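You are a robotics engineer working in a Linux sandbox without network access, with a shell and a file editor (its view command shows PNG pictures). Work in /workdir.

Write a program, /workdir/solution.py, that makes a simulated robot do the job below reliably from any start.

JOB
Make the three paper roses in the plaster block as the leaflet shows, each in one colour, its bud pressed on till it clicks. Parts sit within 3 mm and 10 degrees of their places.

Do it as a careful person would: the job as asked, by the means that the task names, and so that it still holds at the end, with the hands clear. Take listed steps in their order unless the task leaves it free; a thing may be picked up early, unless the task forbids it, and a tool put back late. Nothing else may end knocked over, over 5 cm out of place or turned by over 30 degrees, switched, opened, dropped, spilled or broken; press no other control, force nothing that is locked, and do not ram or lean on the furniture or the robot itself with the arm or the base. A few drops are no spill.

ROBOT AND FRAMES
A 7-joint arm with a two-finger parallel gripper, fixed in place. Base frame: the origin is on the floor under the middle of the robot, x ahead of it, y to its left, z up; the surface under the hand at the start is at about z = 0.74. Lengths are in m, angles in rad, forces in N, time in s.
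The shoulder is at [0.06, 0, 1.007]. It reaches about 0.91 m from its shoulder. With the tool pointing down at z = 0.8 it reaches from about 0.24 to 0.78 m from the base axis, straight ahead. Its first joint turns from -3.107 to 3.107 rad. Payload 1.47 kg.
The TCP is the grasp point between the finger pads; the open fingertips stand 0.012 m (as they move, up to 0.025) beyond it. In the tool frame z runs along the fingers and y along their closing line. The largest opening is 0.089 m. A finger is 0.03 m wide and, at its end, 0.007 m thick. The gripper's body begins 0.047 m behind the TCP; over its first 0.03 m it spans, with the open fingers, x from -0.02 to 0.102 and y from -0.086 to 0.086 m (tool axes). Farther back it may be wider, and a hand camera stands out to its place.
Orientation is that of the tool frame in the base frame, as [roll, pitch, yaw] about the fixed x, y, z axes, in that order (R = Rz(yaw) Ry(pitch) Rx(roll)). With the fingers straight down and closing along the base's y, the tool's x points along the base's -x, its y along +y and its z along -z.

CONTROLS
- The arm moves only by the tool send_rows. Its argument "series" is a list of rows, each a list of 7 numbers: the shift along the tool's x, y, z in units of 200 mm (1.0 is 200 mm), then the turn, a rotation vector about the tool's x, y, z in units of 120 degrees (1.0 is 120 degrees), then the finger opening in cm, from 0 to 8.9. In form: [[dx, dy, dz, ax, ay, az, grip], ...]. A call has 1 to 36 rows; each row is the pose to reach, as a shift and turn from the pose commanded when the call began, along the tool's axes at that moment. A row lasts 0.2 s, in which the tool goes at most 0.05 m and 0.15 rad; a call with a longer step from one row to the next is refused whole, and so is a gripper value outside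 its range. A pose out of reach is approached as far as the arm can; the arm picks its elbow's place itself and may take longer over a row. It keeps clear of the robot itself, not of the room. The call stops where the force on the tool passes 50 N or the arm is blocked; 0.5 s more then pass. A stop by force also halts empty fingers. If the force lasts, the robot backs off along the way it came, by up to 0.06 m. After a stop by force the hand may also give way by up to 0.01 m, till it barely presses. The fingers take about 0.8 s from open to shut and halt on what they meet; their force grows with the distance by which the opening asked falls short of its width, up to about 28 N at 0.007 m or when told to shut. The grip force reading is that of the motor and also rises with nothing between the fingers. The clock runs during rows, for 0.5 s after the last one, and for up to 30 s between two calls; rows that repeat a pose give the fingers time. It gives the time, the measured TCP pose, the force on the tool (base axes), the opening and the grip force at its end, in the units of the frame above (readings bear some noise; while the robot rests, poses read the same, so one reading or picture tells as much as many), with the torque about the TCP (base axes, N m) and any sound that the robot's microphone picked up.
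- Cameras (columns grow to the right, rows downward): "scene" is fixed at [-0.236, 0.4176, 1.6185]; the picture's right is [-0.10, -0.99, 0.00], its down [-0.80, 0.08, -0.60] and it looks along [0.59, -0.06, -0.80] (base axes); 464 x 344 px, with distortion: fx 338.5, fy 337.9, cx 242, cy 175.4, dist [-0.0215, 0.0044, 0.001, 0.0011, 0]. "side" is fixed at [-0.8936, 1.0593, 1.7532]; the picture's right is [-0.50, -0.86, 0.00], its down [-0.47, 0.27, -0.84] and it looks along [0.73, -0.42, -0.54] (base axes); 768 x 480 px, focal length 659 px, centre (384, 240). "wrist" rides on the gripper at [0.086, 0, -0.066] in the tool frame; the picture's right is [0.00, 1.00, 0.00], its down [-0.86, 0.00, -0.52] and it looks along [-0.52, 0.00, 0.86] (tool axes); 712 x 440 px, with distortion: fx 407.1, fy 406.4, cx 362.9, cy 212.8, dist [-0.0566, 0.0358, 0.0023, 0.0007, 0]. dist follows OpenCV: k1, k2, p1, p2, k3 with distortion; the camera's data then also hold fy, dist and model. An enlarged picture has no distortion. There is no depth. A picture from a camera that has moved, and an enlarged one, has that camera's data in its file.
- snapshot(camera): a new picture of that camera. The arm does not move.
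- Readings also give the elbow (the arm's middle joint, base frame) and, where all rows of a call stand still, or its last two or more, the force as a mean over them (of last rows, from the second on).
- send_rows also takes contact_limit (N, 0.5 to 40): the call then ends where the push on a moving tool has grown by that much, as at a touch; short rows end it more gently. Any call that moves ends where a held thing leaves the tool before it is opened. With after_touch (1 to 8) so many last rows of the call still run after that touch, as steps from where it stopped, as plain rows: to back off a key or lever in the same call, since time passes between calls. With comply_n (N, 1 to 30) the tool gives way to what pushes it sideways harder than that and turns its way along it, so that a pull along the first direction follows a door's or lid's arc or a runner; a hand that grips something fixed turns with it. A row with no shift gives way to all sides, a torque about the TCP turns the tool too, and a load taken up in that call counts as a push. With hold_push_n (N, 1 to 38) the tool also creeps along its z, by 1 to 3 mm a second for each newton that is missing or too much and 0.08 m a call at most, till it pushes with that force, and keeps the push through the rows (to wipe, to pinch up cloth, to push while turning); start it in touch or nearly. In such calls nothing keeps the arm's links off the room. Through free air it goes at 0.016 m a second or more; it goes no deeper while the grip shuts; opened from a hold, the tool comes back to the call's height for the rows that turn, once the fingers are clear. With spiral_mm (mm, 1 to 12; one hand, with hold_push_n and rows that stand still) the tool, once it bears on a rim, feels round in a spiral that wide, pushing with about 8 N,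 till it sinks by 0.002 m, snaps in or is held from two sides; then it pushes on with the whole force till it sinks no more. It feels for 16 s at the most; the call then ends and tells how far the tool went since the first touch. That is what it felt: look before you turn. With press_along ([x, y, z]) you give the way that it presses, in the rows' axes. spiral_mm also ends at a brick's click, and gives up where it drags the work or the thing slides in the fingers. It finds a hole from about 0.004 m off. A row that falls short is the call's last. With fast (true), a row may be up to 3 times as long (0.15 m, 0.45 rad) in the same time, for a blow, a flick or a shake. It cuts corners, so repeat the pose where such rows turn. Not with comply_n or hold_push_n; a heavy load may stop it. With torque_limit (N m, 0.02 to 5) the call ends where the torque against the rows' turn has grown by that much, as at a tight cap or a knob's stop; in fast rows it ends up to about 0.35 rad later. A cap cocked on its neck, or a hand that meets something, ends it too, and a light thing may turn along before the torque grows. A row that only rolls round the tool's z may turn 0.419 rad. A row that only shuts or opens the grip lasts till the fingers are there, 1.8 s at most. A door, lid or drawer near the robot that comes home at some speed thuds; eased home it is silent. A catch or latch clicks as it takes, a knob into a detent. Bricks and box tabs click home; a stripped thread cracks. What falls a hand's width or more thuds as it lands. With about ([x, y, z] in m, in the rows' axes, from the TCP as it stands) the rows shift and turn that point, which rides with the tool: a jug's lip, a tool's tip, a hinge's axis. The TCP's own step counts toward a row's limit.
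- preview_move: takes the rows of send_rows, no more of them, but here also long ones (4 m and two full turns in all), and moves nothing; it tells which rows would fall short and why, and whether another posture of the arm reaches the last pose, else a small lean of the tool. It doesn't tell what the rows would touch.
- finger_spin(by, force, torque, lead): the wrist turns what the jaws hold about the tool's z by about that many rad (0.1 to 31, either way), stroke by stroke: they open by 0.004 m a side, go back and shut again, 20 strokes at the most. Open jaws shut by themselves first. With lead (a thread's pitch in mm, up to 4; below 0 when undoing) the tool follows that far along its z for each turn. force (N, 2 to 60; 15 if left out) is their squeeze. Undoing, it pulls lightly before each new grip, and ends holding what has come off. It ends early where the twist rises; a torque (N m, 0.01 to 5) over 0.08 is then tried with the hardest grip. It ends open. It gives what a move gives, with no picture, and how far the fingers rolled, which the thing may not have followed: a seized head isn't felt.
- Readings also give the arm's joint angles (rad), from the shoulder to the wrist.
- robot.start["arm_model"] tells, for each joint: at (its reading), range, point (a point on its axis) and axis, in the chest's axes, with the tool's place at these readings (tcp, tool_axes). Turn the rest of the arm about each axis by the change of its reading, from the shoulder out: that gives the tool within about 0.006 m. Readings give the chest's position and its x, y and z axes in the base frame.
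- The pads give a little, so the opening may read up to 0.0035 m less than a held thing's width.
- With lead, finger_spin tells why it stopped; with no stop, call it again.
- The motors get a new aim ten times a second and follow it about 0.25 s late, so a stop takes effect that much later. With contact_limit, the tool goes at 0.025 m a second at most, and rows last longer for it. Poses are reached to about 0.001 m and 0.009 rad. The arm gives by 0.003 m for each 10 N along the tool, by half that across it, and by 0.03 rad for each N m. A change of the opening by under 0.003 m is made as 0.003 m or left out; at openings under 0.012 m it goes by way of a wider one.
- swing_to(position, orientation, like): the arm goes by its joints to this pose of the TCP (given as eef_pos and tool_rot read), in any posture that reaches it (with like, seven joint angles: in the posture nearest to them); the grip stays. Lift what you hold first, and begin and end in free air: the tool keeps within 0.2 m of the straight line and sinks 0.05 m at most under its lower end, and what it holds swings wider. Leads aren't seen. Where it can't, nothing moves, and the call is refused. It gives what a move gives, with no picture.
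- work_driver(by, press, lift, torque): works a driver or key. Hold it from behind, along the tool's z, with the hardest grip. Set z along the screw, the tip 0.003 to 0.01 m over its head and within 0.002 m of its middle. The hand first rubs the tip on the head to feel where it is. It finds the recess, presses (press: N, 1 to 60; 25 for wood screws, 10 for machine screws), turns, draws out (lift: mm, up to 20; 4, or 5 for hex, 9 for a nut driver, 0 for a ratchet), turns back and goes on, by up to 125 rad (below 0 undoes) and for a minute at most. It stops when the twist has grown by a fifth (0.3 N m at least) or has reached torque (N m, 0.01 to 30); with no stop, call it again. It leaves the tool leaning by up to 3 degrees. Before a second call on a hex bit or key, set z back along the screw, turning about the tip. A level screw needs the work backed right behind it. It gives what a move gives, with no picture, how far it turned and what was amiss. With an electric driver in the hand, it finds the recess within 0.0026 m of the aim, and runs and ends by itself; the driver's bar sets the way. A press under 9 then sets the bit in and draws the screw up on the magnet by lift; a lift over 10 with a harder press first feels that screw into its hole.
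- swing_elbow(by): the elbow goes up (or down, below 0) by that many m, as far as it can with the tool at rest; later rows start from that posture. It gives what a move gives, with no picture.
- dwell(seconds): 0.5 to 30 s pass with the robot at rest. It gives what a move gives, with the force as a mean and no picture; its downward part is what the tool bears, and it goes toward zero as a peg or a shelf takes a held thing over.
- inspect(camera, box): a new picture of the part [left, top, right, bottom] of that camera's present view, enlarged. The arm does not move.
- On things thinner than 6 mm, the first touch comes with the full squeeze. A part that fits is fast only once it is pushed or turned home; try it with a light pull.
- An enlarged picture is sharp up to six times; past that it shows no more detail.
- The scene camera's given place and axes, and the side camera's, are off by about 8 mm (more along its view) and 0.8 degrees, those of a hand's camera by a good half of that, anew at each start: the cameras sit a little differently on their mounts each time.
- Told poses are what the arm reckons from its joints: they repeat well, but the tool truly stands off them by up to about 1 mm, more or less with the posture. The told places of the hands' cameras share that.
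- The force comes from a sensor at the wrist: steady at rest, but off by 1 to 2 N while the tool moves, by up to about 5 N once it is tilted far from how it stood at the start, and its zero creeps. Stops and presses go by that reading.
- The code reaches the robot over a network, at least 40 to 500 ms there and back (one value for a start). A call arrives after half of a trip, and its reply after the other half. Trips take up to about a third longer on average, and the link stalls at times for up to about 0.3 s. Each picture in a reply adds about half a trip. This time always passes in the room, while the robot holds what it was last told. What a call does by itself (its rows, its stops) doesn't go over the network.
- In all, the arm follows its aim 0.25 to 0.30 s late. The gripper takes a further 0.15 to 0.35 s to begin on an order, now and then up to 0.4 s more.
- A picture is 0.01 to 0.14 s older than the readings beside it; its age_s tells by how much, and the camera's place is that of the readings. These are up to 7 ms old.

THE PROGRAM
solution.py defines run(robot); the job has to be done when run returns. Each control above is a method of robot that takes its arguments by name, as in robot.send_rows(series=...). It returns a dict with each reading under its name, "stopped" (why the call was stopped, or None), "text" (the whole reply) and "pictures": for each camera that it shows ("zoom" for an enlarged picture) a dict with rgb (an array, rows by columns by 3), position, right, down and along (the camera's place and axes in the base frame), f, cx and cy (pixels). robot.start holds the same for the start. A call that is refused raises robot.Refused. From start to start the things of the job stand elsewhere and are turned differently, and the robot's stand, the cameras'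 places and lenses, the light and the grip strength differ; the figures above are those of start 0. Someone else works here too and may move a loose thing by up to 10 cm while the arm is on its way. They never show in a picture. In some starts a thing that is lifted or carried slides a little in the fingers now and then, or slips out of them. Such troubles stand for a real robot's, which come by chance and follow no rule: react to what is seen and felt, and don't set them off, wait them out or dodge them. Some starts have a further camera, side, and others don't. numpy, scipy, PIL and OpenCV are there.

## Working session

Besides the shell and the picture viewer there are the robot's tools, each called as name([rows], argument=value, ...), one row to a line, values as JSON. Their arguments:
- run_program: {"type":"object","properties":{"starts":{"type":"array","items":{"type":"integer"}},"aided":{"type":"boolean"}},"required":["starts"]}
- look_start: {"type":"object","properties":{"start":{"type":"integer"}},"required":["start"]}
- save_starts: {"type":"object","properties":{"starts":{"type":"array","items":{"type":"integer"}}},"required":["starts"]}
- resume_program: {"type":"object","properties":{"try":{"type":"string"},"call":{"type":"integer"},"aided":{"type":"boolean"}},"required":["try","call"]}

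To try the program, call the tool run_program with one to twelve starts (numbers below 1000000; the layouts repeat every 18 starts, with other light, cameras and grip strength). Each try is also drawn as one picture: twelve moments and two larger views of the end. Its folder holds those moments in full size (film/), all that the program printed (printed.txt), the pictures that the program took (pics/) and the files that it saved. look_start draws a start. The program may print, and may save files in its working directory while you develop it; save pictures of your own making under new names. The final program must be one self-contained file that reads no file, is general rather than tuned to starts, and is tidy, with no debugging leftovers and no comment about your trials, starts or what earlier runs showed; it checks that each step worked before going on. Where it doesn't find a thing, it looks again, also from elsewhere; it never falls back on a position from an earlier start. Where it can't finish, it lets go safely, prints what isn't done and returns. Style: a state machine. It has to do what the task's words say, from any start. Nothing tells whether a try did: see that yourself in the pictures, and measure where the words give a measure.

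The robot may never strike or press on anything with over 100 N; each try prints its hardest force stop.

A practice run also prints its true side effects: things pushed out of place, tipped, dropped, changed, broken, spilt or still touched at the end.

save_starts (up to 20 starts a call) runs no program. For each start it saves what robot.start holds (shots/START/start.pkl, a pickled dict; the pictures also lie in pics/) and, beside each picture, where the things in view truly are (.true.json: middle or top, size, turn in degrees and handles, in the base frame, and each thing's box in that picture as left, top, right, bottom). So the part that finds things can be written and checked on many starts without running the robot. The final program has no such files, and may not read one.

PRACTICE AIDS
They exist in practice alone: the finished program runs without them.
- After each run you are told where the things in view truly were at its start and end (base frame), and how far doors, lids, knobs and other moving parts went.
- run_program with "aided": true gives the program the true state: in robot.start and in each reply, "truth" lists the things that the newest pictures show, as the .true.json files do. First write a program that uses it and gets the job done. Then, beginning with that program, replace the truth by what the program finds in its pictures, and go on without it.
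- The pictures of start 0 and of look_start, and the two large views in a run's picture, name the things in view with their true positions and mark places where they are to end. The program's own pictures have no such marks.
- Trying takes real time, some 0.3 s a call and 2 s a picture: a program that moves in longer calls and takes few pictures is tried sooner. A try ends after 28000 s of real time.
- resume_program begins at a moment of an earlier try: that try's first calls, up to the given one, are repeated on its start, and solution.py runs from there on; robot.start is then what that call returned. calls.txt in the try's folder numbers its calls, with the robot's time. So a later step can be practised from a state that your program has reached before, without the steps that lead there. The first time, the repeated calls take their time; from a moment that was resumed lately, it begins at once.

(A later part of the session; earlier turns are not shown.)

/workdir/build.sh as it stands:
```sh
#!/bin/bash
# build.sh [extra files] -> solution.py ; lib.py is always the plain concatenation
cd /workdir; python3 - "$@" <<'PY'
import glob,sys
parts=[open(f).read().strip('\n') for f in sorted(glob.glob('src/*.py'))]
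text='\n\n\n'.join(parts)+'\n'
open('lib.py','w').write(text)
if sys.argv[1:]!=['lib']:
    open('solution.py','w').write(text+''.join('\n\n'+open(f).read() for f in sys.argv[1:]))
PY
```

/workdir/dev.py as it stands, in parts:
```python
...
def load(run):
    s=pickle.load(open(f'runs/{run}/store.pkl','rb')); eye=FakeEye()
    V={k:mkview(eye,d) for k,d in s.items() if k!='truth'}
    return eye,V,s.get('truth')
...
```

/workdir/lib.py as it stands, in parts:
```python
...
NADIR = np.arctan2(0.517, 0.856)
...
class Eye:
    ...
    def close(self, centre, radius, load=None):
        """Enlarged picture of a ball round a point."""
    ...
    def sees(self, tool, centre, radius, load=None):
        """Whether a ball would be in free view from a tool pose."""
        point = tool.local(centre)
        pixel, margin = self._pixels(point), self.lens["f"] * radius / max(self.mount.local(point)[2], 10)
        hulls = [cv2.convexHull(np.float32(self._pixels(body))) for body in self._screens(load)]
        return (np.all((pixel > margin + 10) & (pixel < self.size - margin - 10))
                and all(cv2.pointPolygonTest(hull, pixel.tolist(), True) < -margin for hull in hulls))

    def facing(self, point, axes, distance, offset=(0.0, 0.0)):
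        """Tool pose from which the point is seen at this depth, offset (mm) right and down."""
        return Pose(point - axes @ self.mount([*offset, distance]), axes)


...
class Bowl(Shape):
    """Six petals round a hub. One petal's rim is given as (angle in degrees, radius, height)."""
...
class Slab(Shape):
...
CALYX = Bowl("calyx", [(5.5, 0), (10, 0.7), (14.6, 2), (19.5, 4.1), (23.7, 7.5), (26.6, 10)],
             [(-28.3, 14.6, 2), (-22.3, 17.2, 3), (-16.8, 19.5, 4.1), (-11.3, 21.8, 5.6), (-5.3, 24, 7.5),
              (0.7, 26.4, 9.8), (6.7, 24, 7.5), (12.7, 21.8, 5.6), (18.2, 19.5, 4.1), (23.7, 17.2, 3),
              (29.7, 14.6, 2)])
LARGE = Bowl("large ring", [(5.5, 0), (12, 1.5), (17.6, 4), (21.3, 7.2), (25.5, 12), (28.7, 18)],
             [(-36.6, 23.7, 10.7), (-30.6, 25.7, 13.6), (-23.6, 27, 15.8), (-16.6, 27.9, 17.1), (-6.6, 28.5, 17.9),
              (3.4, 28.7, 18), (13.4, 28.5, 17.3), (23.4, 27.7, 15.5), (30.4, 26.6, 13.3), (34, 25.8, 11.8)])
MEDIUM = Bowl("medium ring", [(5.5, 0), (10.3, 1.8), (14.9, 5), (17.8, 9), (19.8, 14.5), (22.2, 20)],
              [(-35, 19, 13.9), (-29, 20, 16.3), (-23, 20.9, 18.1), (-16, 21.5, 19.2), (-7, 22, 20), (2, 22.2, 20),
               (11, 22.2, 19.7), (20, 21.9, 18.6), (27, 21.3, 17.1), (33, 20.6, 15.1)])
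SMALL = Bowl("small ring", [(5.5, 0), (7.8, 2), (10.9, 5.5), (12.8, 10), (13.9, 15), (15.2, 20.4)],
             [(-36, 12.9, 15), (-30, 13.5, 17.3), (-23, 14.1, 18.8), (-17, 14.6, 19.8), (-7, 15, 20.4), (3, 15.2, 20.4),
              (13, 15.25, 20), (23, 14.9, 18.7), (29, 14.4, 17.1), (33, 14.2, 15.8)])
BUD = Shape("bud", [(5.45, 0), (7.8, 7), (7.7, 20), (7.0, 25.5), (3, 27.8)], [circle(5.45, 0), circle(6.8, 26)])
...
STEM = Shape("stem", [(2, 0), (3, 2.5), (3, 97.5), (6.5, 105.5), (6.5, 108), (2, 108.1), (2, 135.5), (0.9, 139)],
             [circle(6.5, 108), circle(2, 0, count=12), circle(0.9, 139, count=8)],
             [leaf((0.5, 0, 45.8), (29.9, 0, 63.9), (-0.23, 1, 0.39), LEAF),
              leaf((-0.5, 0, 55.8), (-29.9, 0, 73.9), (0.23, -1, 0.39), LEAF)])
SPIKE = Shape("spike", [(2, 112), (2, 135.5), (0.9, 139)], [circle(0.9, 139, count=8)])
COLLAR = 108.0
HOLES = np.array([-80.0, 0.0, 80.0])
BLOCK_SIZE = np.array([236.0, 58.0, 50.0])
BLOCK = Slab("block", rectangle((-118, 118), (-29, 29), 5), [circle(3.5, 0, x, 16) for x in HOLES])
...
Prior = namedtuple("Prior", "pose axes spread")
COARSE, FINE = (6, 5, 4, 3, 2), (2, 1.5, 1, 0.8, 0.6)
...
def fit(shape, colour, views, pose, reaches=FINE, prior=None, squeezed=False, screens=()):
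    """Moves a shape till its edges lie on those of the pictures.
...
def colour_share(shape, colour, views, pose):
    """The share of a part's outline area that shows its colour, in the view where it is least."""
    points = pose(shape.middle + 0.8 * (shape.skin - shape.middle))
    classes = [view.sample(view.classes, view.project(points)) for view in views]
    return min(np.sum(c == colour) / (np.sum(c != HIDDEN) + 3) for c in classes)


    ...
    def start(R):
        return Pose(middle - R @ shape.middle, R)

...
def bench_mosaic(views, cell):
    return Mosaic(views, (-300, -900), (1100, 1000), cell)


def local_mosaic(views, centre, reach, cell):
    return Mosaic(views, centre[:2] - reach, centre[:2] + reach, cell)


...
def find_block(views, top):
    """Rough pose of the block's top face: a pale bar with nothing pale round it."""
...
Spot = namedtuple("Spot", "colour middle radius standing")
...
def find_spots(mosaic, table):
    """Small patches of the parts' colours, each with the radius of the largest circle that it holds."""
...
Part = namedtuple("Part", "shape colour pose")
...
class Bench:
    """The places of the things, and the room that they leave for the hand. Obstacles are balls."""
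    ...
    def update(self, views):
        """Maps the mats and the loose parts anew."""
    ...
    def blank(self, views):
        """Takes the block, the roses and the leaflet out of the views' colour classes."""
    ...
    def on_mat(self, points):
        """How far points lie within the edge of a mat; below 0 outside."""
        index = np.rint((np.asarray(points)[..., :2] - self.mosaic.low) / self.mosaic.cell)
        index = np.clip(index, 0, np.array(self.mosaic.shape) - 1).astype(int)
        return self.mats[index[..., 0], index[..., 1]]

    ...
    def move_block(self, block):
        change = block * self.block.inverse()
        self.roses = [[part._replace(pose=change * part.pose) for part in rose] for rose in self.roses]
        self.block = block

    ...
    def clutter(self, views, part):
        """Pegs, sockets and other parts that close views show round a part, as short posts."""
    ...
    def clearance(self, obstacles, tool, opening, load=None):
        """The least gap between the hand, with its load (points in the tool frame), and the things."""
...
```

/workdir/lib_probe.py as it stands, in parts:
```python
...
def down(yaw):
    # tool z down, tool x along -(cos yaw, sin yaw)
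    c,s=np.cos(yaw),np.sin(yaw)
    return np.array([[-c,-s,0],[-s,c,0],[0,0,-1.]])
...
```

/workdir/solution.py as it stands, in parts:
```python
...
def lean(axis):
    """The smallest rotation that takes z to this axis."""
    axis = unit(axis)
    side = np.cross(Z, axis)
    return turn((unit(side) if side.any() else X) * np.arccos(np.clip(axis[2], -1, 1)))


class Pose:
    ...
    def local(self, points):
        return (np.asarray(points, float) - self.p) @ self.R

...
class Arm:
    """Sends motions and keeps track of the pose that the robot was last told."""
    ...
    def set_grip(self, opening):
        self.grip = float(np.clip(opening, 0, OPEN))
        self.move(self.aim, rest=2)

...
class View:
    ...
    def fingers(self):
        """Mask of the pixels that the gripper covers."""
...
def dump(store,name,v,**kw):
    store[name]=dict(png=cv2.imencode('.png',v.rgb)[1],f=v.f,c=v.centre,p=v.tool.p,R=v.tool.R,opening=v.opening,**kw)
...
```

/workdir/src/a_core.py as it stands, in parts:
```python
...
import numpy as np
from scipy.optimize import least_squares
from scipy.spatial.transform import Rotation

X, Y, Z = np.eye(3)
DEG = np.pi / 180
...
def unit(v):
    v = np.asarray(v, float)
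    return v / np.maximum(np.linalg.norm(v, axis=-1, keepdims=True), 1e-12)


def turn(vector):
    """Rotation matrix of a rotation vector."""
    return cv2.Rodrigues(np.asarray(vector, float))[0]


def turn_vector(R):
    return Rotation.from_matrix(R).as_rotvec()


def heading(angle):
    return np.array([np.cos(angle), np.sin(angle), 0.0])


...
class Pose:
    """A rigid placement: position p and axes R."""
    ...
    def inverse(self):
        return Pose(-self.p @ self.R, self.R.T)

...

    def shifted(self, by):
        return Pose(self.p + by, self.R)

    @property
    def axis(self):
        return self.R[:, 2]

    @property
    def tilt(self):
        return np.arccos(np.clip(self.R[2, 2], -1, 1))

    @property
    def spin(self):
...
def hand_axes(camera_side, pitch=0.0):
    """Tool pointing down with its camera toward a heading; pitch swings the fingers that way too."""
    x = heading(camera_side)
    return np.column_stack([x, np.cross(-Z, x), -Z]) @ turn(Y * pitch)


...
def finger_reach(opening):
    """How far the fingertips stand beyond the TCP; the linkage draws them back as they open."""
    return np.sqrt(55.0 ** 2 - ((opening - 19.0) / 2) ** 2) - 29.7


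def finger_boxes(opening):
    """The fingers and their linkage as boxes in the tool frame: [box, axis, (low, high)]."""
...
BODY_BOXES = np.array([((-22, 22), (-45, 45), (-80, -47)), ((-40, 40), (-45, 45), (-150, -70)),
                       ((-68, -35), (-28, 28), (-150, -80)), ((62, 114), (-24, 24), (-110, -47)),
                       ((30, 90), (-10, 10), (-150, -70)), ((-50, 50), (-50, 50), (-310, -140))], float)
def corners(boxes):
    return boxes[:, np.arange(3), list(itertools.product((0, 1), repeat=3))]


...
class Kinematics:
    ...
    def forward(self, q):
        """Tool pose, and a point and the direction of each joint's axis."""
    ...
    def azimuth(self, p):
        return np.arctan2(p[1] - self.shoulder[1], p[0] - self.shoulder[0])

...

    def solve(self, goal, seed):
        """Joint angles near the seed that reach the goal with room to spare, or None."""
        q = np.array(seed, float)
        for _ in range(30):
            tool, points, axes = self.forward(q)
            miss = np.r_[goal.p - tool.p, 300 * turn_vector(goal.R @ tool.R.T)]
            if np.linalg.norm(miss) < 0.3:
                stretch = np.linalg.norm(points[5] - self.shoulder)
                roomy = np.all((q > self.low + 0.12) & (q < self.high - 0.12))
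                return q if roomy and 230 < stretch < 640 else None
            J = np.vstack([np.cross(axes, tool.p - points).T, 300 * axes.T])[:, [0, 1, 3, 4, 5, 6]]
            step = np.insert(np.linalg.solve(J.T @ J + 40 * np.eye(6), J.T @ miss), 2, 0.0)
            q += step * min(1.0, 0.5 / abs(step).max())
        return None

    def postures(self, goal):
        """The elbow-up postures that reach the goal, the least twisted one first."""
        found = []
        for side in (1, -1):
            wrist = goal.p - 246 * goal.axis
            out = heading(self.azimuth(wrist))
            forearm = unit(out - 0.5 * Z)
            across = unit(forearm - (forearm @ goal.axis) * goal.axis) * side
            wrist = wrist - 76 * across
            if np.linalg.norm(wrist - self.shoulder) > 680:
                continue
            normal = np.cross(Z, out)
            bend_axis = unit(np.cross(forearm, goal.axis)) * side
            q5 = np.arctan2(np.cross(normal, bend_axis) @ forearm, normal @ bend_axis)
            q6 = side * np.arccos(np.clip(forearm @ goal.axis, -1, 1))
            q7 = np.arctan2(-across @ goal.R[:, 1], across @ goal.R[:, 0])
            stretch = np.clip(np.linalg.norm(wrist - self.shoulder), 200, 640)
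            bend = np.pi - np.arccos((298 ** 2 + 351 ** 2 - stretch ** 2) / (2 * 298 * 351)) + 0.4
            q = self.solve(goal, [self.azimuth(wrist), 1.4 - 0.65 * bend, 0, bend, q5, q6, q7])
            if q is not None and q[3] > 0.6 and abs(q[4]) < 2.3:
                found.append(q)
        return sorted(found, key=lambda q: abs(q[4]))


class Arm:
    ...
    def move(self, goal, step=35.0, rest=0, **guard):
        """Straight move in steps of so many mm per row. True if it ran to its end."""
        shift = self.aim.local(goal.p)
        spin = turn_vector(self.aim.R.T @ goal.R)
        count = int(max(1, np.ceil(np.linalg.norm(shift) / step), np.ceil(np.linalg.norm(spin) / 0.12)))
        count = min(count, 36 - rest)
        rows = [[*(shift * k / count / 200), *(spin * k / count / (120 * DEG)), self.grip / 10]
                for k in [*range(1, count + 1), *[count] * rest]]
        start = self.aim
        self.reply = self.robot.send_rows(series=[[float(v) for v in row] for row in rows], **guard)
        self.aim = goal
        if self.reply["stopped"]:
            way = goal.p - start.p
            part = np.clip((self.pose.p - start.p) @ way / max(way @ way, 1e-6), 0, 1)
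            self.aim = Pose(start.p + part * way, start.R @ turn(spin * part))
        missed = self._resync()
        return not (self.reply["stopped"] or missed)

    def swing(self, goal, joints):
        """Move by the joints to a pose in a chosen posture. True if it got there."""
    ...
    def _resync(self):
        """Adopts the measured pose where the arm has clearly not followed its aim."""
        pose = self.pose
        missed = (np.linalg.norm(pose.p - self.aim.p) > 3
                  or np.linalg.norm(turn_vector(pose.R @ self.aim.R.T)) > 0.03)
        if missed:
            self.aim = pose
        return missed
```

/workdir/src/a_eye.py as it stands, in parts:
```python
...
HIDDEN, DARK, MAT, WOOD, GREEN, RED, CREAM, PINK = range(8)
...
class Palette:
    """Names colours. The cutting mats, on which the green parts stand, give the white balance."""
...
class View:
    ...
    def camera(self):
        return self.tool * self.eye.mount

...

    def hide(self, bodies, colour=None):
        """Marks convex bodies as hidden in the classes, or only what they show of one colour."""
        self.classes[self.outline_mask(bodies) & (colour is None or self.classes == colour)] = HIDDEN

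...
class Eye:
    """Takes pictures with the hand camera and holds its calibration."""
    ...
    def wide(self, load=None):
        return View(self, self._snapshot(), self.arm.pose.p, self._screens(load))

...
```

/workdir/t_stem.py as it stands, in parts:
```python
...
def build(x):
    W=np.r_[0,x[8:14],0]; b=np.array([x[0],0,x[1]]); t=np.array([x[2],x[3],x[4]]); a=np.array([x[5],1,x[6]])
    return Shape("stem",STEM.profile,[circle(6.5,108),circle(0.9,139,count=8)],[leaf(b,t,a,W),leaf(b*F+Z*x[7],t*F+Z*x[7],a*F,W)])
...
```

```bash
cd /workdir && python3 - <<'EOF'
import re
p='src/a_core.py'; s=open(p).read()
s=s.replace('''from scipy.optimize import least_squares
''','''from scipy.optimize import least_squares
from scipy.spatial.distance import cdist
''')
s=s.replace('''    def shifted(self, by):
        return Pose(self.p + by, self.R)
''','''    def shifted(self, by):
        return Pose(self.p + by, self.R)

    def toward(self, other, share):
        return Pose(self.p + share * (other.p - self.p), self.R @ turn(share * turn_vector(self.R.T @ other.R)))

    def distance(self, other):
        return np.linalg.norm(other.p - self.p)

    def angle(self, other):
        return np.arccos(np.clip((np.trace(self.R.T @ other.R) - 1) / 2, -1, 1))
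''')
s=s.replace('''    def solve(self, goal, seed):
        """Joint angles near the seed that reach the goal with room to spare, or None."""
''','''    def solve(self, goal, seed, spare=0.0):
        """Joint angles near the seed that reach the goal, if asked with room to spare; else None."""
''')
s=s.replace('''                roomy = np.all((q > self.low + 0.12) & (q < self.high - 0.12))
                return q if roomy and 230 < stretch < 640 else None
''','''                roomy = np.all((q > self.low + 0.15 * spare) & (q < self.high - 0.15 * spare))
                return q if roomy and 215 + 25 * spare < stretch < 646 - 8 * spare else None
''')
s=s.replace("bend, q5, q6, q7])","bend, q5, q6, q7], spare=1.0)")
s=s.replace('''            self.aim = Pose(start.p + part * way, start.R @ turn(spin * part))
''','''            self.aim = start.toward(goal, part)
''')
s=s.replace('''        missed = (np.linalg.norm(pose.p - self.aim.p) > 3
                  or np.linalg.norm(turn_vector(pose.R @ self.aim.R.T)) > 0.03)
''','''        missed = pose.distance(self.aim) > 3 or pose.angle(self.aim) > 0.03
''')
open(p,'w').write(s)
EOF
cat > src/g_motion.py <<'EOF'
# ---------------------------------------------------------------- moving about

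class Setback(Exception):
    """A step did not go as planned."""


class Pilot:
    """Takes the hand from place to place without touching anything."""

    MARGIN = 25.0

    def __init__(self, arm, eye, bench):
        self.arm, self.kin, self.eye, self.bench = arm, arm.kin, eye, bench
        self.load = None

    def gap(self, obstacles, tool, joints):
        """The least gap between the things and the hand or the forearm."""
        points = self.kin.forward(joints)[1]
        forearm = cdist(np.linspace(points[3], points[5], 6), obstacles[:, :3]) - obstacles[:, 3] - 60
        return min(forearm.min(), self.bench.clearance(obstacles, tool, self.arm.opening, self.load))

    def roomy(self, obstacles, tool, margin):
        """Whether the arm can stand at a pose with this gap."""
        return any(self.gap(obstacles, tool, joints) >= margin for joints in self.kin.postures(tool))

    def line(self, obstacles, start, goal, joints, widening=0.0):
        """Joint angles after a straight move, or None unless the gap keeps up with that at its ends."""
        length = start.distance(goal) + 150 * start.angle(goal)
        shares, gaps = np.linspace(0, 1, int(length / 15) + 2), []
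        for share in shares:
            tool = start.toward(goal, share)
            joints = self.kin.solve(tool, joints)
            if joints is None:
                return None
            gaps.append(self.gap(obstacles, tool, joints))
        needed = np.minimum(gaps[0] + widening * length * shares, gaps[-1] + widening * length * (1 - shares))
        return joints if np.all(gaps > np.minimum(needed, self.MARGIN) - 2) else None

    def arc_is_free(self, obstacles, first, last):
        postures = np.linspace(first, last, int(abs(last - first).max() / 0.06) + 2)
        return all(self.gap(obstacles, self.kin.forward(q)[0], q) > self.MARGIN for q in postures)

    def exit(self, obstacles, tool, joints, height):
        """A pose, with its joint angles, that lifts the hand straight to a height over the table."""
        points = np.r_[corners(finger_boxes(self.arm.opening)).reshape(-1, 3), corners(BODY_BOXES).reshape(-1, 3)]
        points = points if self.load is None else np.r_[points, self.load]
        rise = max(0.0, self.bench.table + height - tool(points)[:, 2].min())
        for inward in (0, 0.3, 0.7, -0.3):
            above = tool.shifted(rise * (Z - inward * heading(self.kin.azimuth(tool.p))))
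            reached = self.line(obstacles, tool, above, joints)
            if reached is not None:
                return above, reached
        return None

    def travel(self, goal, without=None):
        """Goes straight to a near pose; else up, over by the joints and down."""
        obstacles, here = self.bench.obstacles(without), self.arm.aim
        if here.distance(goal) < 250 and here.angle(goal) < 1 and self.line(
                obstacles, here, goal, self.arm.joints, 0.2) is not None:
            return self.slide(goal)
        postures = self.kin.postures(goal)
        for heights in ((200, 200), (260, 260), (330, 260), (260, 330), (330, 330), (100, 100)):
            out = self.exit(obstacles, here, self.arm.joints, heights[0])
            for joints in postures if out else ():
                over = self.exit(obstacles, goal, joints, heights[1])
                if over and self.arc_is_free(obstacles, out[1], over[1]):
                    self.slide(out[0])
                    self.sweep(*over)
                    return self.slide(goal)
        raise Setback("there is no free way")

    def sweep(self, goal, joints):
        """Moves by the joints, in pieces that are short enough to keep to the checked path."""
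        pieces = np.linspace(self.arm.joints, joints, int(abs(joints - self.arm.joints).max() / 1.3) + 2)
        for posture in pieces[1:-1]:
            self.arm.swing(self.kin.forward(posture)[0], posture)
            if self.arm.reply["stopped"]:
                raise Setback(self.arm.reply["stopped"])
        if not self.arm.swing(goal, joints):
            raise Setback(self.arm.reply["stopped"] or "the arm did not get there")

    def slide(self, goal, step=35.0):
        if self.arm.aim.distance(goal) + 100 * self.arm.aim.angle(goal) > 0.2:
            if not self.arm.move(goal, step, rest=1):
                raise Setback(self.arm.reply["stopped"] or "the arm did not get there")

    def look_at(self, point, radius, slant=0.0):
        """Two close pictures of a point from above, a hand's width apart."""
        obstacles, out = self.bench.obstacles(), self.kin.azimuth(point)
        for distance, pitch, side in itertools.product((250, 300, 360), (0, 12, -15), (0, 45, -45, 90, -90)):
            axes = hand_axes(out + side * DEG, NADIR - slant + pitch * DEG)
            pair = [self.eye.facing(point, axes, distance, (aside, -25)) for aside in (55, -55)]
            if all(self.roomy(obstacles, tool, self.MARGIN + 5) for tool in pair):
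                return [self.picture(tool, point, radius) for tool in sorted(pair, key=self.arm.aim.distance)]
        raise Setback("there is no place to look from")

    def picture(self, tool, point, radius):
        self.travel(tool)
        return self.eye.close(point, radius, self.load)

    def peeks(self, tool, point, radius):
        """Poses near one of the tool, in its attitude, that show a point from its left and its right."""
        obstacles, found = self.bench.obstacles(), []
        back = -unit((tool.R[:, 0] + tool.axis) * [1, 1, 0])
        for aside in (30, -30, 0):
            for up, behind in ((30, 30), (40, 40), (60, 15), (80, 0), (25, 70), (45, 85), (70, 50)):
                pose = tool.shifted(up * Z + behind * back + aside * tool.R[:, 1])
                if (len(found) < 2 and self.eye.sees(pose, point, radius, self.load)
                        and self.roomy(obstacles, pose, 8)):
                    found.append(pose)
                    break
        return sorted(found, key=self.arm.aim.distance)
EOF
cat > src/h_grasp.py <<'EOF'
# ---------------------------------------------------------------- choosing grasps

Grasp = namedtuple("Grasp", "pose size width cost")
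Placing = namedtuple("Placing", "pose tool cost")
RELEASE = 8.0
MAX_DROP = 7


def grasp_at(tips, axes, size, width, cost):
    """A grasp in the part's frame from the middle of the fingertips; the part gives from size to width."""
    return Grasp(Pose(tips - finger_reach(width) * axes[:, 2], axes), size, width, cost)


def bowl_grasps(shape):
    """Across the rim; the calyx only by two of its points."""
    width = {CALYX: 52.7, LARGE: 52.3, MEDIUM: 39.2, SMALL: 27.6}[shape]
    for side in range(30, 390, 60 if shape is CALYX else 15):
        for pitch in (0, 15, -15, 30, -30, 45, -45, 60, -60):
            axes = hand_axes(side * DEG, pitch * DEG)
            yield grasp_at(shape.height * Z + 7 * axes[:, 2], axes, 2 * shape.span, width,
                           abs(pitch) / 15 + 0.3 * (side % 60 != 30))


def stem_grasps():
    """By the spike, with the leaves out of the camera's way."""
    for side, pitch in itertools.product((90, 70, 110, 50, 130, -90, -70, -110, -50, -130), (0, 15, -15, 30, 45)):
        yield grasp_at((COLLAR + 4 + 6.5 * abs(np.tan(pitch * DEG))) * Z, hand_axes(side * DEG, pitch * DEG), 20, 4,
                       abs(pitch) / 15 + abs(abs(side) - 90) / 60)


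def bud_grasps():
    """By its upper half. Each is given by the finger's corner that is nearest to the bud's base."""
    for side in range(0, 360, 15):
        for pitch, beyond in ((90, 5), (90, 3), (78, 0), (45, 0), (30, -4), (15, -9), (0, -15)):
            axes = hand_axes(side * DEG, pitch * DEG)
            corner = beyond * heading(side * DEG) + (13 if pitch > 30 else 16) * Z
            yield grasp_at(corner + 15 * axes[:, 0], axes, 15.6, 15, (5 - beyond) / 4 if pitch > 45 else pitch / 15)
        axes = hand_axes(side * DEG, -90 * DEG)
        yield grasp_at(14 * Z + 5 * axes[:, 2], axes, 15.6, 15, 2)


GRASPS = {STEM: list(stem_grasps()), BUD: list(bud_grasps()),
          **{shape: list(bowl_grasps(shape)) for shape in (CALYX, LARGE, MEDIUM, SMALL)}}


def face_up(pose):
    """The pose of a round part, spun so that its x axis is as high as it can be."""
    return Pose(pose.p, pose.R @ turn(Z * np.arctan2(pose.R[2, 1], pose.R[2, 0])))


def picks(bench, obstacles, part):
    """The free grasps of a part, each with its cost and the opening to come with, the best first."""
    obstacles = obstacles[np.linalg.norm(obstacles[:, :3] - part.pose.p, axis=1) < 420]
    found = []
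    for grasp in GRASPS[part.shape]:
        tool = part.pose * grasp.pose
        slant = np.pi - tool.tilt
        if slant > 65 * DEG:
            continue
        options = []
        for spare in (12, 7):
            gap = min(bench.clearance(obstacles, tool.shifted(-back * tool.axis), opening) for back, opening in
                      ((0, grasp.width), (0, grasp.size + spare), (20, grasp.size + spare), (45, grasp.size + spare)))
            options.append((max(0.0, 4 - gap) + (12 - spare) / 5, gap, grasp.size + spare))
            if gap > 4:
                break
        penalty, gap, opening = min(options)
        if gap > 0.5:
            found.append((grasp.cost + penalty + slant / (30 * DEG), grasp, opening))
    return sorted(found, key=lambda pick: pick[0])


def placings(pilot, obstacles, targets, held, width):
    """The ways to bring a held part to one of its target poses, or so far over it that the fingers fit."""
    kin, found = pilot.kin, []
    for target in targets:
        for drop in range(MAX_DROP + 1):
            pose = target.shifted(drop * target.axis)
            tool = pose * held.inverse()
            if min(pilot.bench.clearance(obstacles, tool, opening) for opening in (width, width + RELEASE)) > 1.2:
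                break
        else:
            continue
        postures = kin.postures(tool)
        if postures and kin.postures(tool.shifted(70 * Z)):
            joints = postures[0]
            room = pilot.bench.clearance(obstacles, tool.shifted(40 * Z), width)
            strain = abs(joints[4]) / 2 + max(0.0, abs(joints[6]) - 2.3) * 3 + max(0.0, 0.5 - abs(joints[5])) * 5
            forearm = pilot.forearm_gap(obstacles, joints)
            if forearm > 10:
                found.append(Placing(pose, tool, drop / 2 + strain + max(0.0, 35 - min(room, forearm)) / 8))
    return sorted(found, key=lambda placing: placing.cost)
EOF
python3 - <<'EOF'
p='/workdir/src/g_motion.py'; s=open(p).read()
s=s.replace('''    def gap(self, obstacles, tool, joints):
        """The least gap between the things and the hand or the forearm."""
        points = self.kin.forward(joints)[1]
        forearm = cdist(np.linspace(points[3], points[5], 6), obstacles[:, :3]) - obstacles[:, 3] - 60
        return min(forearm.min(), self.bench.clearance(obstacles, tool, self.arm.opening, self.load))
''','''    def forearm_gap(self, obstacles, joints):
        points = self.kin.forward(joints)[1]
        return np.min(cdist(np.linspace(points[3], points[5], 6), obstacles[:, :3]) - obstacles[:, 3]) - 60

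    def gap(self, obstacles, tool, joints):
        """The least gap between the things and the hand or the forearm."""
        return min(self.forearm_gap(obstacles, joints),
                   self.bench.clearance(obstacles, tool, self.arm.opening, self.load))
''')
open(p,'w').write(s)
EOF
```

```text
(no output)
```

```bash
cd /workdir && cat > src/i_job.py <<'EOF'
# ---------------------------------------------------------------- the job

Step = namedtuple("Step", "shape colour rose")
LAYERS = (CALYX, LARGE, MEDIUM, SMALL, BUD)
STEPS = [Step(shape, GREEN if shape in (STEM, CALYX) else colour, rose)
         for shape in (STEM, *LAYERS) for rose, colour in enumerate((RED, CREAM, PINK))]
SPOT_RADIUS = {STEM: 6, CALYX: 17.5, LARGE: 26, MEDIUM: 19.5, SMALL: 13, BUD: 8}
TABLE = 740.0
HOLE_DEPTH = 40.0
TRIES = 6


class Job:
    """The state machine. Each state is a method that returns the next one."""

    def __init__(self, robot):
        self.arm = Arm(robot)
        self.eye = Eye(self.arm)
        self.bench = self.pilot = None
        self.steps = list(STEPS)
        self.setbacks = 0
        self.trouble = None
        self.part = self.views = self.held = self.placing = None

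    def run(self):
        state = self.survey
        while state:
            try:
                state = state()
            except (Setback, self.arm.robot.Refused) as trouble:
                self.trouble = trouble
                self.setbacks += 1
                state = self.recover if self.setbacks <= TRIES and self.pilot else self.give_up

    @property
    def step(self):
        return self.steps[0]

    @property
    def rose(self):
        return self.bench.roses[self.step.rose]

    # ------------------------------------------------------------ states

    def survey(self):
        """Pictures of the whole bench from an arc round the robot."""
        arm, kin = self.arm, self.arm.kin
        poses = [self.eye.facing([*kin.shoulder[:2], TABLE] + 530 * heading(side),
                                 hand_axes(side + 90 * DEG, 23 * DEG), 450, (0, -62))
                 for side in np.arange(-78, 105, 13) * DEG]
        poses = poses if kin.azimuth(arm.aim.p) < 13 * DEG else poses[::-1]
        if self.pilot:
            self.pilot.travel(poses[0])
        else:
            arm.move(Pose([*arm.aim.p[:2], max(arm.aim.p[2], TABLE + 350)], arm.aim.R))
            if not any(arm.swing(poses[0], joints) for joints in kin.postures(poses[0])):
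                raise Setback("the arm does not reach the place to look from")
        self.views = []
        for pose in poses:
            arm.move(pose, rest=1)
            self.views.append(self.eye.wide())
        if not self.pilot:
            return self.calibrate
        self.bench.update(self.views)
        return self.locate

    def calibrate(self):
        """Finds the block, and with its holes the true mount of the camera."""
        self.eye.palette = Palette(self.views)
        block = find_block(self.views, TABLE + BLOCK_SIZE[2])
        if block is None:
            raise Setback("the block is not to be seen")
        bench = Bench(block)
        bench.update(self.views)
        pilot, out, views = Pilot(self.arm, self.eye, bench), self.arm.kin.azimuth(block.p), []
        for side, pitch, distance in ((90, 31, 300), (90, 0, 170), (45, 0, 230), (0, 10, 200), (-45, 0, 230),
                                      (-90, 0, 170), (-90, 31, 300)):
            pose = self.eye.facing(block.p, hand_axes(out + side * DEG, pitch * DEG), distance)
            if pilot.roomy(bench.obstacles(), pose, pilot.MARGIN):
                pilot.travel(pose)
                views.append(self.eye.wide())
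        for view in self.views:
            view.forget()
        block = calibrate(self.eye, self.views + views, block)
        if block is None:
            raise Setback("the block's holes are not to be seen")
        if block.R[:, 0] @ heading(out + 90 * DEG) > 0:
            block = block * Pose(0 * Z, turn(Z * np.pi))
        for view in self.views:
            view.forget()
        self.bench = Bench(block)
        self.bench.update(self.views)
        self.pilot = Pilot(self.arm, self.eye, self.bench)
        return self.locate

    def locate(self):
        """Looks closely at the likely spots till the step's part is among them."""
        shape, colour, _ = self.step
        for spot in self.candidates():
            self.views = self.pilot.look_at(spot.middle, 78 if spot.standing else 62, 14 * DEG * spot.standing)
            self.bench.blank(self.views)
            pose = self.identify(spot)
            if pose:
                self.bench.spots.remove(spot)
                self.part = Part(shape, colour, pose)
                return self.grasp
        self.part = None
        raise Setback("the part is not to be seen")

    def grasp(self):
        """Takes the part, if possible with a grasp that also lets it be fitted."""
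        arm, pilot, (shape, colour, pose) = self.arm, self.pilot, self.part
        middle = pose(shape.middle)
        grasp, opening = self.choose_grasp()
        tool = pose * grasp.pose
        arm.set_grip(opening)
        pilot.travel(tool.shifted(-45 * tool.axis), middle)
        view = self.eye.close(pose(SPIKE.middle if shape is STEM else shape.middle), 45)
        found = fit(shape, None if shape is STEM else colour, [view], pose, (3, 2.5, *FINE),
                    Prior(pose, np.eye(3), [2, 2, 1, 0.03, 0.03, 0.05]))
        if found.support < 0.4:
            raise Setback("the part is no longer where it was")
        tool = tool.shifted(found.pose(grasp.pose.p) - tool.p)
        pilot.slide(tool.shifted(-25 * tool.axis), 15)
        if not arm.move(tool, 2.5, contact_limit=4):
            raise Setback("the fingers met something on the way to the part")
        arm.set_grip(0)
        if abs(arm.opening - grasp.width) > 3.5:
            raise Setback("the fingers did not close on the part")
        self.carry(arm.pose.inverse() * found.pose)
        pilot.slide(arm.aim.shifted(15 * Z), 5)
        pilot.slide(arm.aim.shifted(40 * Z), 15)
        self.measure_held()
        return self.align

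    def align(self):
        """Measures the target and the held part from beside the place, in the attitude for fitting."""
        shape = self.step.shape
        tool = self.choose_placing().tool.shifted(self.entry() * Z)
        point = self.bench.block(HOLES[self.step.rose] * X) if shape is STEM else self.rose[0].pose(STEM.height * Z)
        peeks = self.pilot.peeks(tool, point, 7)
        if not peeks:
            raise Setback("the place can't be seen with the part in the hand")
        views = [self.pilot.picture(pose, point - (0 if shape is STEM else 15) * Z, 38) for pose in peeks]
        if shape is STEM:
            self.measure_block(views)
        else:
            self.measure_rose(views)
        self.measure_held()
        self.placing = self.choose_placing(tool)
        return self.insert

    def insert(self):
        """Lowers the part into or onto its place; where it meets a rim, it tries beside."""
        arm, pose = self.arm, self.placing.pose
        over = pose.shifted((self.entry() + 3) * pose.axis)
        self.pilot.slide(Pose([*(over * self.held.inverse()).p[:2], arm.aim.p[2]], arm.aim.R), 15)
        for aside in [0 * Z] + [1.5 * heading(side * DEG) for side in (0, 180, 60, 240, 120, 300)]:
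            self.bring(over.shifted(aside))
            arm.move(arm.aim.shifted(-9 * pose.axis), 1, contact_limit=3)
            self.check_held()
            if self.height_over(over) < -7:
                break
        else:
            raise Setback("the part does not go into its place")
        arm.move(arm.aim.shifted(-self.height_over(pose) * pose.axis), 1.5, contact_limit=5)
        self.check_held()
        return self.release

    def release(self):
        arm, (shape, colour, _) = self.arm, self.step
        pose = arm.pose * self.held
        arm.set_grip(arm.opening + RELEASE + 2)
        self.carry(None)
        self.pilot.slide(arm.aim.shifted(20 * pose.axis), 5)
        self.pilot.slide(arm.aim.shifted(30 * Z), 15)
        self.rose.append(Part(shape, colour, pose if shape in (STEM, BUD) else self.seats()[0]))
        return self.press if shape is BUD else self.verify

    def press(self):
        """Pushes the bud home with the shut fingertips."""
        arm, stem = self.arm, self.rose[0].pose
        home = stem((COLLAR + 4 * Bowl.HUB + BUD.height + finger_reach(0)) * Z)
        out = arm.kin.azimuth(home)
        poses = [Pose(home + 25 * Z, hand_axes(out + side * DEG)) for side in (0, 45, -45, 90, -90)]
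        arm.set_grip(0)
        above = next((pose for pose in poses if self.pilot.roomy(self.bench.obstacles(), pose, 8)), None)
        if above is None:
            raise Setback("the bud can't be reached from above")
        self.pilot.travel(above)
        arm.move(Pose(home - 2 * Z, above.R), 1, contact_limit=3)
        for force in (12, 22, 33):
            arm.move(Pose(home - (2 + 0.3 * force) * Z, above.R), 0.6, contact_limit=force)
            if "click" in arm.reply["text"]:
                break
        self.pilot.slide(above.shifted(20 * Z), 10)
        arm.set_grip(40)
        return self.verify

    def verify(self):
        """Looks whether the part sits where it should."""
        shape, colour, pose = self.rose[-1]
        point = pose((STEM.height - 15) * Z if shape is STEM else shape.middle)
        views = [self.pilot.picture(tool, point, 40) for tool in self.pilot.peeks(self.arm.aim.shifted(-30 * Z), point, 10)]
        found = fit(shape, None if shape is STEM else colour, views, pose, (4, 3, 2.5, *FINE))
        self.rose[-1] = Part(shape, colour, found.pose)
        self.steps.pop(0)
        self.setbacks = 0
        return self.locate if self.steps else self.finish

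    def recover(self):
        raise Setback(self.trouble)

    def finish(self):
        self.pilot.slide(self.arm.aim.shifted(60 * Z))
        print("The three roses are made.")

    def give_up(self):
        print(f"Not done: {len(self.steps)} parts are not fitted ({self.trouble}).")

    # ------------------------------------------------------------ what the states share

    def candidates(self):
        """The spots that may be the step's part, the likeliest first."""
        shape, colour, _ = self.step

        def doubt(spot):
            size = 0 if spot.standing else abs(np.log(spot.radius / SPOT_RADIUS[shape])) + (shape is STEM)
            return size + max(0.0, -self.bench.on_mat(spot.middle) - 60) / 200

        spots = [spot for spot in self.bench.spots if spot.colour == colour and spot.standing <= (shape is STEM)]
        return [spot for spot in sorted(spots, key=doubt) if doubt(spot) < 1.5][:4]

    def identify(self, spot):
        """The pose of the step's part if the views show it at or near a spot."""
        shape, colour, _ = self.step
        if spot.standing:
            found = recognise_standing(self.views, spot.middle - STEM.middle)
            return found.pose if found.detail > 0.5 else None
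        near = [other for other in find_spots(local_mosaic(self.views, spot.middle, 60, 1.0), self.bench.table)
                if other.colour == colour]
        for other in sorted(near, key=lambda other: np.linalg.norm(other.middle - spot.middle))[:2]:
            found = recognise(shape, colour, self.views, other.middle)
            if found.support > (0.45 if shape is BUD else 0.6) and colour_share(shape, colour, self.views, found.pose) > 0.7:
                return face_up(found.pose) if shape is BUD else found.pose
        return None

    def seats(self):
        """The poses, all alike, that the step's part is to end in."""
        shape, _, rose = self.step
        block = self.bench.block
        if shape is STEM:
            return [Pose(block([HOLES[rose], 0, -HOLE_DEPTH]), block.R)]
        level, stem = LAYERS.index(shape), self.rose[0].pose
        spins = np.arange(0, 360, 15) if shape is BUD else np.arange(0, 360, 60) + 30 * (level % 2)
        return [Pose(stem((COLLAR + level * Bowl.HUB) * Z), lean(stem.axis) @ block.R @ turn(Z * spin * DEG))
                for spin in spins]

    def entry(self):
        """How far over the place where it is let go the part first meets its hole or its spike."""
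        if self.step.shape is STEM:
            return HOLE_DEPTH
        return STEM.height - self.rose[0].pose.local(self.placing.pose.p)[2]

    def choose_grasp(self):
        shape, _, pose = self.part
        known = self.bench.obstacles(pose(shape.middle))
        near = known if shape is STEM else np.r_[known, self.bench.clutter(self.views, self.part)]
        best = np.inf, None, None
        for cost, grasp, opening in picks(self.bench, near, self.part):
            if cost >= best[0]:
                break
            tool = pose * grasp.pose
            if all(self.pilot.reaches(known, tool.shifted(by)) for by in (0 * Z, -45 * tool.axis, 55 * Z)):
                ways = placings(self.pilot, known, self.seats(), grasp.pose.inverse(), grasp.width)
                best = min(best, (cost + (ways[0].cost if ways else 20), grasp, opening), key=lambda b: b[0])
        if best[1] is None:
            raise Setback("the fingers can't get at the part")
        return best[1:]

    def choose_placing(self, near=None):
        ways = placings(self.pilot, self.bench.obstacles(), self.seats(), self.held, self.arm.opening)
        ways = [way for way in ways if near is None or way.tool.angle(near) < 20 * DEG]
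        if not ways:
            raise Setback("the part can't be fitted as it is held")
        self.placing = ways[0] if near is None else min(ways, key=lambda way: way.tool.angle(near))
        return self.placing

    def carry(self, held):
        self.held = held
        self.pilot.load = held and held(self.step.shape.skin)

    def check_held(self):
        if self.arm.opening < 2:
            raise Setback("the part has slipped out")

    def measure_held(self):
        """Fits the part as it sits in the fingers."""
        shape, colour, _ = self.step
        self.check_held()
        tool = self.arm.pose
        pose = tool * self.held
        view = self.eye.close(pose(shape.middle), shape.radius + 6)
        prior = Prior(pose, tool.R, [2, 0.7, 1.5, 0.03, 0.08, 0.06])
        found = fit(shape, None if shape is STEM else colour, [view], pose, (4, 3, 2.5, *FINE), prior, isinstance(shape, Bowl))
        if found.support < 0.35:
            raise Setback("the part is not in the fingers as it should be")
        self.carry(view.tool.inverse() * found.pose)

    def measure_block(self, views):
        block = self.bench.block
        found = fit(BLOCK, None, views, block, (3, 2.5, *FINE), Prior(block, np.eye(3), [2, 2, 0.7, 1e-4, 1e-4, 0.005]))
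        if found.detail < 0.4:
            raise Setback("the hole is not where it was")
        self.bench.move_block(found.pose)

    def measure_rose(self, views):
        shape, colour, pose = self.rose[-1]
        found = fit(shape, None if shape is STEM else colour, views, pose, (4, 3, 2.5, *FINE),
                    Prior(pose, np.eye(3), [3, 3, 1, 0.03, 0.03, 0.05]))
        if found.support < 0.35:
            raise Setback("the rose is not as it was left")
        stem = self.rose[0].pose
        stem = found.pose if shape is STEM else stem.shifted(found.pose.p - pose.p)
        spike = fit(SPIKE, None, views, stem, FINE, Prior(stem, np.eye(3), [0.7, 0.7, 0.7, 0.005, 0.005, 1e-3]),
                    screens=[(part.shape, part.pose) for part in self.rose[1:]])
        shift = spike.pose.p - self.rose[0].pose.p
        self.rose[:] = [part._replace(pose=part.pose.shifted(shift)) for part in self.rose]
        self.rose[0] = Part(STEM, GREEN, spike.pose)

    def height_over(self, pose):
        return pose.local((self.arm.pose * self.held).p)[2]

    def bring(self, pose):
        """Brings the held part to a pose, going by the arm's readings."""
        self.pilot.slide(pose * self.held.inverse(), 10)
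        for _ in range(2):
            miss = pose.p - (self.arm.pose * self.held).p
            if np.linalg.norm(miss) > 0.4:
                self.pilot.slide(self.arm.aim.shifted(miss))


def run(robot):
    Job(robot).run()
EOF
python3 - <<'EOF'
p='/workdir/src/g_motion.py'; s=open(p).read()
s=s.replace('''    def line(self''','''    def reaches(self, obstacles, tool):
        return any(self.forearm_gap(obstacles, joints) > 10 for joints in self.kin.postures(tool))

    def line(self''')
open(p,'w').write(s)
p='/workdir/src/a_eye.py'; s=open(p).read()
s=s.replace('''    def hide(self''','''    def forget(self):
        """Drops the masks, which depend on the camera's mount."""
        self.masks = {}
        for name in ("covered", "classes"):
            vars(self).pop(name, None)

    def hide(self''')
open(p,'w').write(s)
EOF
cat > dev_run.py <<'EOF'
import pickle,time,traceback,os,sys
np.set_printoptions(precision=2,suppress=True,linewidth=200)
DEV=dict(stop=None,resume=None,loud=False)
LOG=open('log.txt','w'); STORE=[]; CK={}
def log(*a,loud=False):
    print(*a,file=LOG); LOG.flush()
    if loud or DEV['loud']: print(*a)
def ps(p): return f'{p.p} tilt {p.tilt/DEG:.1f} spin {p.spin/DEG:.1f}'
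class Spy:
    def __init__(s,r): s.r=r; s.start=r.start; s.Refused=r.Refused; s.n=0; s.truth={}; s.clock=0
    def __getattr__(s,name):
        f=getattr(s.r,name)
        def call(**kw):
            s.n+=1
            try: r=f(**kw)
            except s.Refused as e: log('   REFUSED',s.n,name,e); raise
            s.clock=r.get('clock',s.clock)
            for t in r.get('truth',[]): s.truth[t['name']+str(np.round(t['centre'],2))]=t
            s.last_truth=r.get('truth') or getattr(s,'last_truth',None)
            if name in('send_rows','swing_to'):
                ex={k:v for k,v in kw.items() if k not in('series','position','orientation','like')}
                snd=[l for l in r['text'].split('\n') if any(w in l.lower() for w in('sound','click','thud','heard'))]
                log(f'   {s.n} {name[:5]} {len(kw.get("series",[]))} {ex or ""} p',np.array(r['eef_pos'])*1000,'w %.1f'%(r['grip_width']*1000),'F',np.array(r['ft_force']),r['stopped'] or '',snd or '')
            return r
        return call
def _store(f):
    def g(s,*a,**k):
        v=f(s,*a,**k); v.index=len(STORE); spy=s.arm.robot
        STORE.append(dict(png=cv2.imencode('.jpg',v.rgb,[1,97,cv2.IMWRITE_JPEG_SAMPLING_FACTOR,cv2.IMWRITE_JPEG_SAMPLING_FACTOR_444])[1],f=v.f,c=v.centre,p=v.tool.p,R=v.tool.R,screens=v.screens,call=spy.n,state=DEV.get('state'),fits=[],truth=getattr(spy,'last_truth',None)))
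        log(f'   {spy.n} picture #{v.index}')
        return v
    return g
Eye.wide=_store(Eye.wide); Eye.close=_store(Eye.close)
_fit,_depth=fit,[0]
def _note(name,shape,views,r,start=None):
    log(f'   {name} {shape.name} #{[getattr(v,"index",None) for v in views]} sup {r.support:.2f} det {r.detail:.2f} n {r.count}',ps(r.pose),'' if start is None else f'moved {r.pose(shape.middle)-start(shape.middle)} {r.pose.angle(start)/DEG:.1f}deg')
    for v in views:
        if hasattr(v,'index'): STORE[v.index]['fits'].append((shape.name,r.pose.p,r.pose.R,r.support,r.detail))
def fit(shape,colour,views,pose,*a,**k):
    r=_fit(shape,colour,views,pose,*a,**k)
    if not _depth[0]: _note('fit',shape,views,r,pose)
    return r
def _quiet(f,note=None):
    def g(*a,**k):
        _depth[0]+=1
        try: r=f(*a,**k)
        finally: _depth[0]-=1
        if note and not _depth[0]: note(a,r)
        return r
    return g
recognise=_quiet(recognise,lambda a,r:_note('recognise',a[0],a[2],r))
recognise_standing=_quiet(recognise_standing,lambda a,r:_note('standing',STEM,a[0],r))
Bench.update=_quiet(Bench.update,lambda a,r:log('   spots',[(s.colour,*np.int32(s.middle[:2]).tolist(),round(s.radius),'S'*s.standing) for s in a[0].spots]))
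SHAPES={s.name:s for s in (STEM,*LAYERS)}
def checkpoint(j):
    b=j.bench; P=lambda p:p and (p.p,p.R)
    return dict(call=j.arm.robot.n,left=len(j.steps),mount=P(j.eye.mount),mat=j.eye.palette.mat,block=P(b.block),table=b.table,leaflet=P(b.leaflet),spots=[tuple(s) for s in b.spots],
      roses=[[(p.shape.name,p.colour,P(p.pose)) for p in r] for r in b.roses],mats=b.mats.astype(np.float16),free=b.free,aim=P(j.arm.aim),grip=j.arm.grip)
def restore(j,c):
    P=lambda p:p and Pose(*p)
    j.steps=STEPS[-c['left']:]; j.eye.mount=P(c['mount']); j.eye.palette=Palette.__new__(Palette); j.eye.palette.mat=c['mat']; j.eye.palette.known=True
    b=j.bench=Bench(P(c['block'])); b.table=c['table']; b.leaflet=P(c['leaflet']); b.spots=[Spot(*s) for s in c['spots']]
    b.roses=[[Part(SHAPES[n],co,P(p)) for n,co,p in r] for r in c['roses']]; b.mats=c['mats'].astype(np.float32); b.free=c['free']; b.mosaic=bench_mosaic([],2.0)
    j.arm.aim=P(c['aim']); j.arm.grip=c['grip']; j.pilot=Pilot(j.arm,j.eye,b)
class Stop(Exception): pass
def _state(name):
    f=getattr(Job,name)
    def g(j):
        st=j.steps[0] if j.steps else None
        DEV['state']=f'{len(STEPS)-len(j.steps)}:{name}'
        if name=='locate' and j.setbacks==0:
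            CK.setdefault(len(STEPS)-len(j.steps),checkpoint(j))
            if DEV['stop'] is not None and len(STEPS)-len(j.steps)>=DEV['stop']: raise Stop()
        log(f'{DEV["state"]} {st and st.shape.name} {st and st.rose} call {j.arm.robot.n} t {j.arm.robot.clock:.0f} real {time.time()-T0:.0f}')
        try: return f(j)
        except Setback as e:
            log(f'SETBACK {DEV["state"]} {st and st.shape.name} call {j.arm.robot.n}: {str(e)[:110]}',loud=True); raise
    setattr(Job,name,g)
for _n in 'survey calibrate locate grasp align insert release press verify recover finish give_up set_down'.split():
    if hasattr(Job,_n): _state(_n)
def _tell(name,show):
    f=getattr(Job,name)
    def g(j,*a,**k):
        t=time.process_time(); r=f(j,*a,**k); log(f'   {name} ({time.process_time()-t:.1f}s)',show(j,r)); return r
    setattr(Job,name,g)
_tell('choose_grasp',lambda j,r:f'cost {r[0].cost:.1f} open {r[1]:.0f} in part: {ps(r[0].pose)} tool {ps(j.part.pose*r[0].pose)}')
_tell('choose_placing',lambda j,r:f'cost {r.cost:.1f} part {ps(r.pose)} tool {ps(r.tool)}')
_tell('measure_held',lambda j,r:f'held {j.held.p} axis {j.held.axis}')
def run(robot):
    global T0; T0=time.time()
    spy=Spy(robot); saved=None
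    if DEV['resume']:
        saved=pickle.load(open(f'/workdir/runs/{DEV["resume"][0]}/ck.pkl','rb'))
        spy.start={**saved['start'],**{k:v for k,v in robot.start.items() if k!='pictures'}}; spy.start['pictures']=saved['start']['pictures']
    job=Job(spy)
    if saved:
        c=saved['ck'][DEV['resume'][1]]; restore(job,c); spy.n=c['call']; job.survey_=job.survey; 
        first=[True]
        def survey():
            if first[0]: first[0]=False; return job.locate
            return job.survey_()
        job.survey=survey
    try: job.run()
    except Stop: pass
    except Exception: log(traceback.format_exc()[-1500:],loud=True)
    log(f'END left {len(job.steps)} calls {spy.n} pictures {len(STORE)} t {spy.clock:.0f} real {time.time()-T0:.0f} cpu {time.process_time():.0f}',loud=True)
    st={k:v for k,v in spy.start.items() if k!='pictures'}; st['pictures']={'wrist':job.eye.lens}
    pickle.dump(dict(start=st,ck=CK),open('ck.pkl','wb'))
    pickle.dump(dict(views=STORE,mount=(job.eye.mount.p,job.eye.mount.R),mat=job.eye.palette and job.eye.palette.mat),open('store.pkl','wb'))
EOF
cat > mk.sh <<'EOF'
#!/bin/bash
# mk.sh "python statements" : dev build with options
cd /workdir; echo "$1" > /tmp/opt.py; ./build.sh dev_run.py /tmp/opt.py; python3 -c "import ast;ast.parse(open('solution.py').read())"
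EOF
chmod +x mk.sh; ./mk.sh "DEV['stop']=4; TRIES=0"; cd /tmp && python3 -c "
import sys; sys.path.insert(0,'/workdir'); import solution; print('ok')"
```

```text
ok
```

run_program(starts=[7], aided=true)

```text
start 7: the program ran to its end; ended at 199 s after 153 calls; force stops 0; side effects: none; picture: runs/010_start7/film.png
truly, at the start (base frame, m): plaster block middle [0.365, 0.428, 0.765], turned -157.0 degrees; rose stem middle [0.143, 0.729, 0.815], turned -44.0 degrees; green calyx middle [0.142, 0.598, 0.763], turned -44.0 degrees; red large petal ring middle [0.218, 0.516, 0.758], turned 133.0 degrees; red medium petal ring middle [0.579, 0.166, 0.757], turned -61.0 degrees; red small petal ring middle [0.13, 0.39, 0.752], turned -80.0 degrees; rose stem middle [0.273, 0.604, 0.815], turned -44.0 degrees; green calyx middle [0.141, 0.467, 0.763], turned -44.0 degrees; cream large petal ring middle [0.208, 0.666, 0.767], turned -44.0 degrees; cream medium petal ring middle [0.448, 0.127, 0.756], turned 171.0 degrees; cream small petal ring middle [0.587, 0.369, 0.756], turned 143.0 degrees; rose stem middle [0.595, 0.304, 0.815], turned -41.0 degrees; green calyx middle [0.731, 0.186, 0.763], turned -41.0 degrees; pink large petal ring middle [0.532, 0.232, 0.767], turned -41.0 degrees; pink medium petal ring middle [0.153, 0.807, 0.753], turned 141.0 degrees; pink small petal ring middle [0.646, 0.079, 0.756], turned -33.0 degrees
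truly, at the end (base frame, m): plaster block middle [0.365, 0.428, 0.765], turned -157.0 degrees; green calyx middle [0.142, 0.598, 0.763], turned -44.0 degrees; red large petal ring middle [0.218, 0.516, 0.758], turned 133.0 degrees; red medium petal ring middle [0.579, 0.166, 0.757], turned -61.0 degrees; red small petal ring middle [0.13, 0.39, 0.752], turned -80.0 degrees; rose stem middle [0.365, 0.428, 0.824], turned 23.0 degrees; green calyx middle [0.141, 0.467, 0.763], turned -44.0 degrees; cream large petal ring middle [0.208, 0.666, 0.767], turned -44.0 degrees; cream medium petal ring middle [0.448, 0.127, 0.756], turned 171.0 degrees; cream small petal ring middle [0.587, 0.369, 0.756], turned 143.0 degrees; rose stem middle [0.291, 0.397, 0.824], turned 23.0 degrees; green calyx middle [0.731, 0.186, 0.763], turned -41.0 degrees; pink large petal ring middle [0.532, 0.232, 0.767], turned -41.0 degrees; pink medium petal ring middle [0.153, 0.807, 0.753], turned 141.0 degrees; pink small petal ring middle [0.646, 0.079, 0.756], turned -33.0 degrees; red rose bud middle [0.646, 0.029, 0.754], turned 134.0 degrees
Traceback (most recent call last):
  File "solution.py", line 1701, in run
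    try: job.run()
         ~~~~~~~^^
  File "solution.py", line 1281, in run
    state = state()
  File "solution.py", line 1673, in g
    try: return f(j)
                ~^^^
  File "solution.py", line 1356, in locate
    self.bench.spots.remove(spot)
    ~~~~~~~~~~~~~~~~~~~~~~~^^^^^^
ValueError: The truth value of an array with more than one element is ambiguous. Use a.any() or a.all()

END left 15 calls 153 pictures 51 t 198 real 273 cpu 10
```

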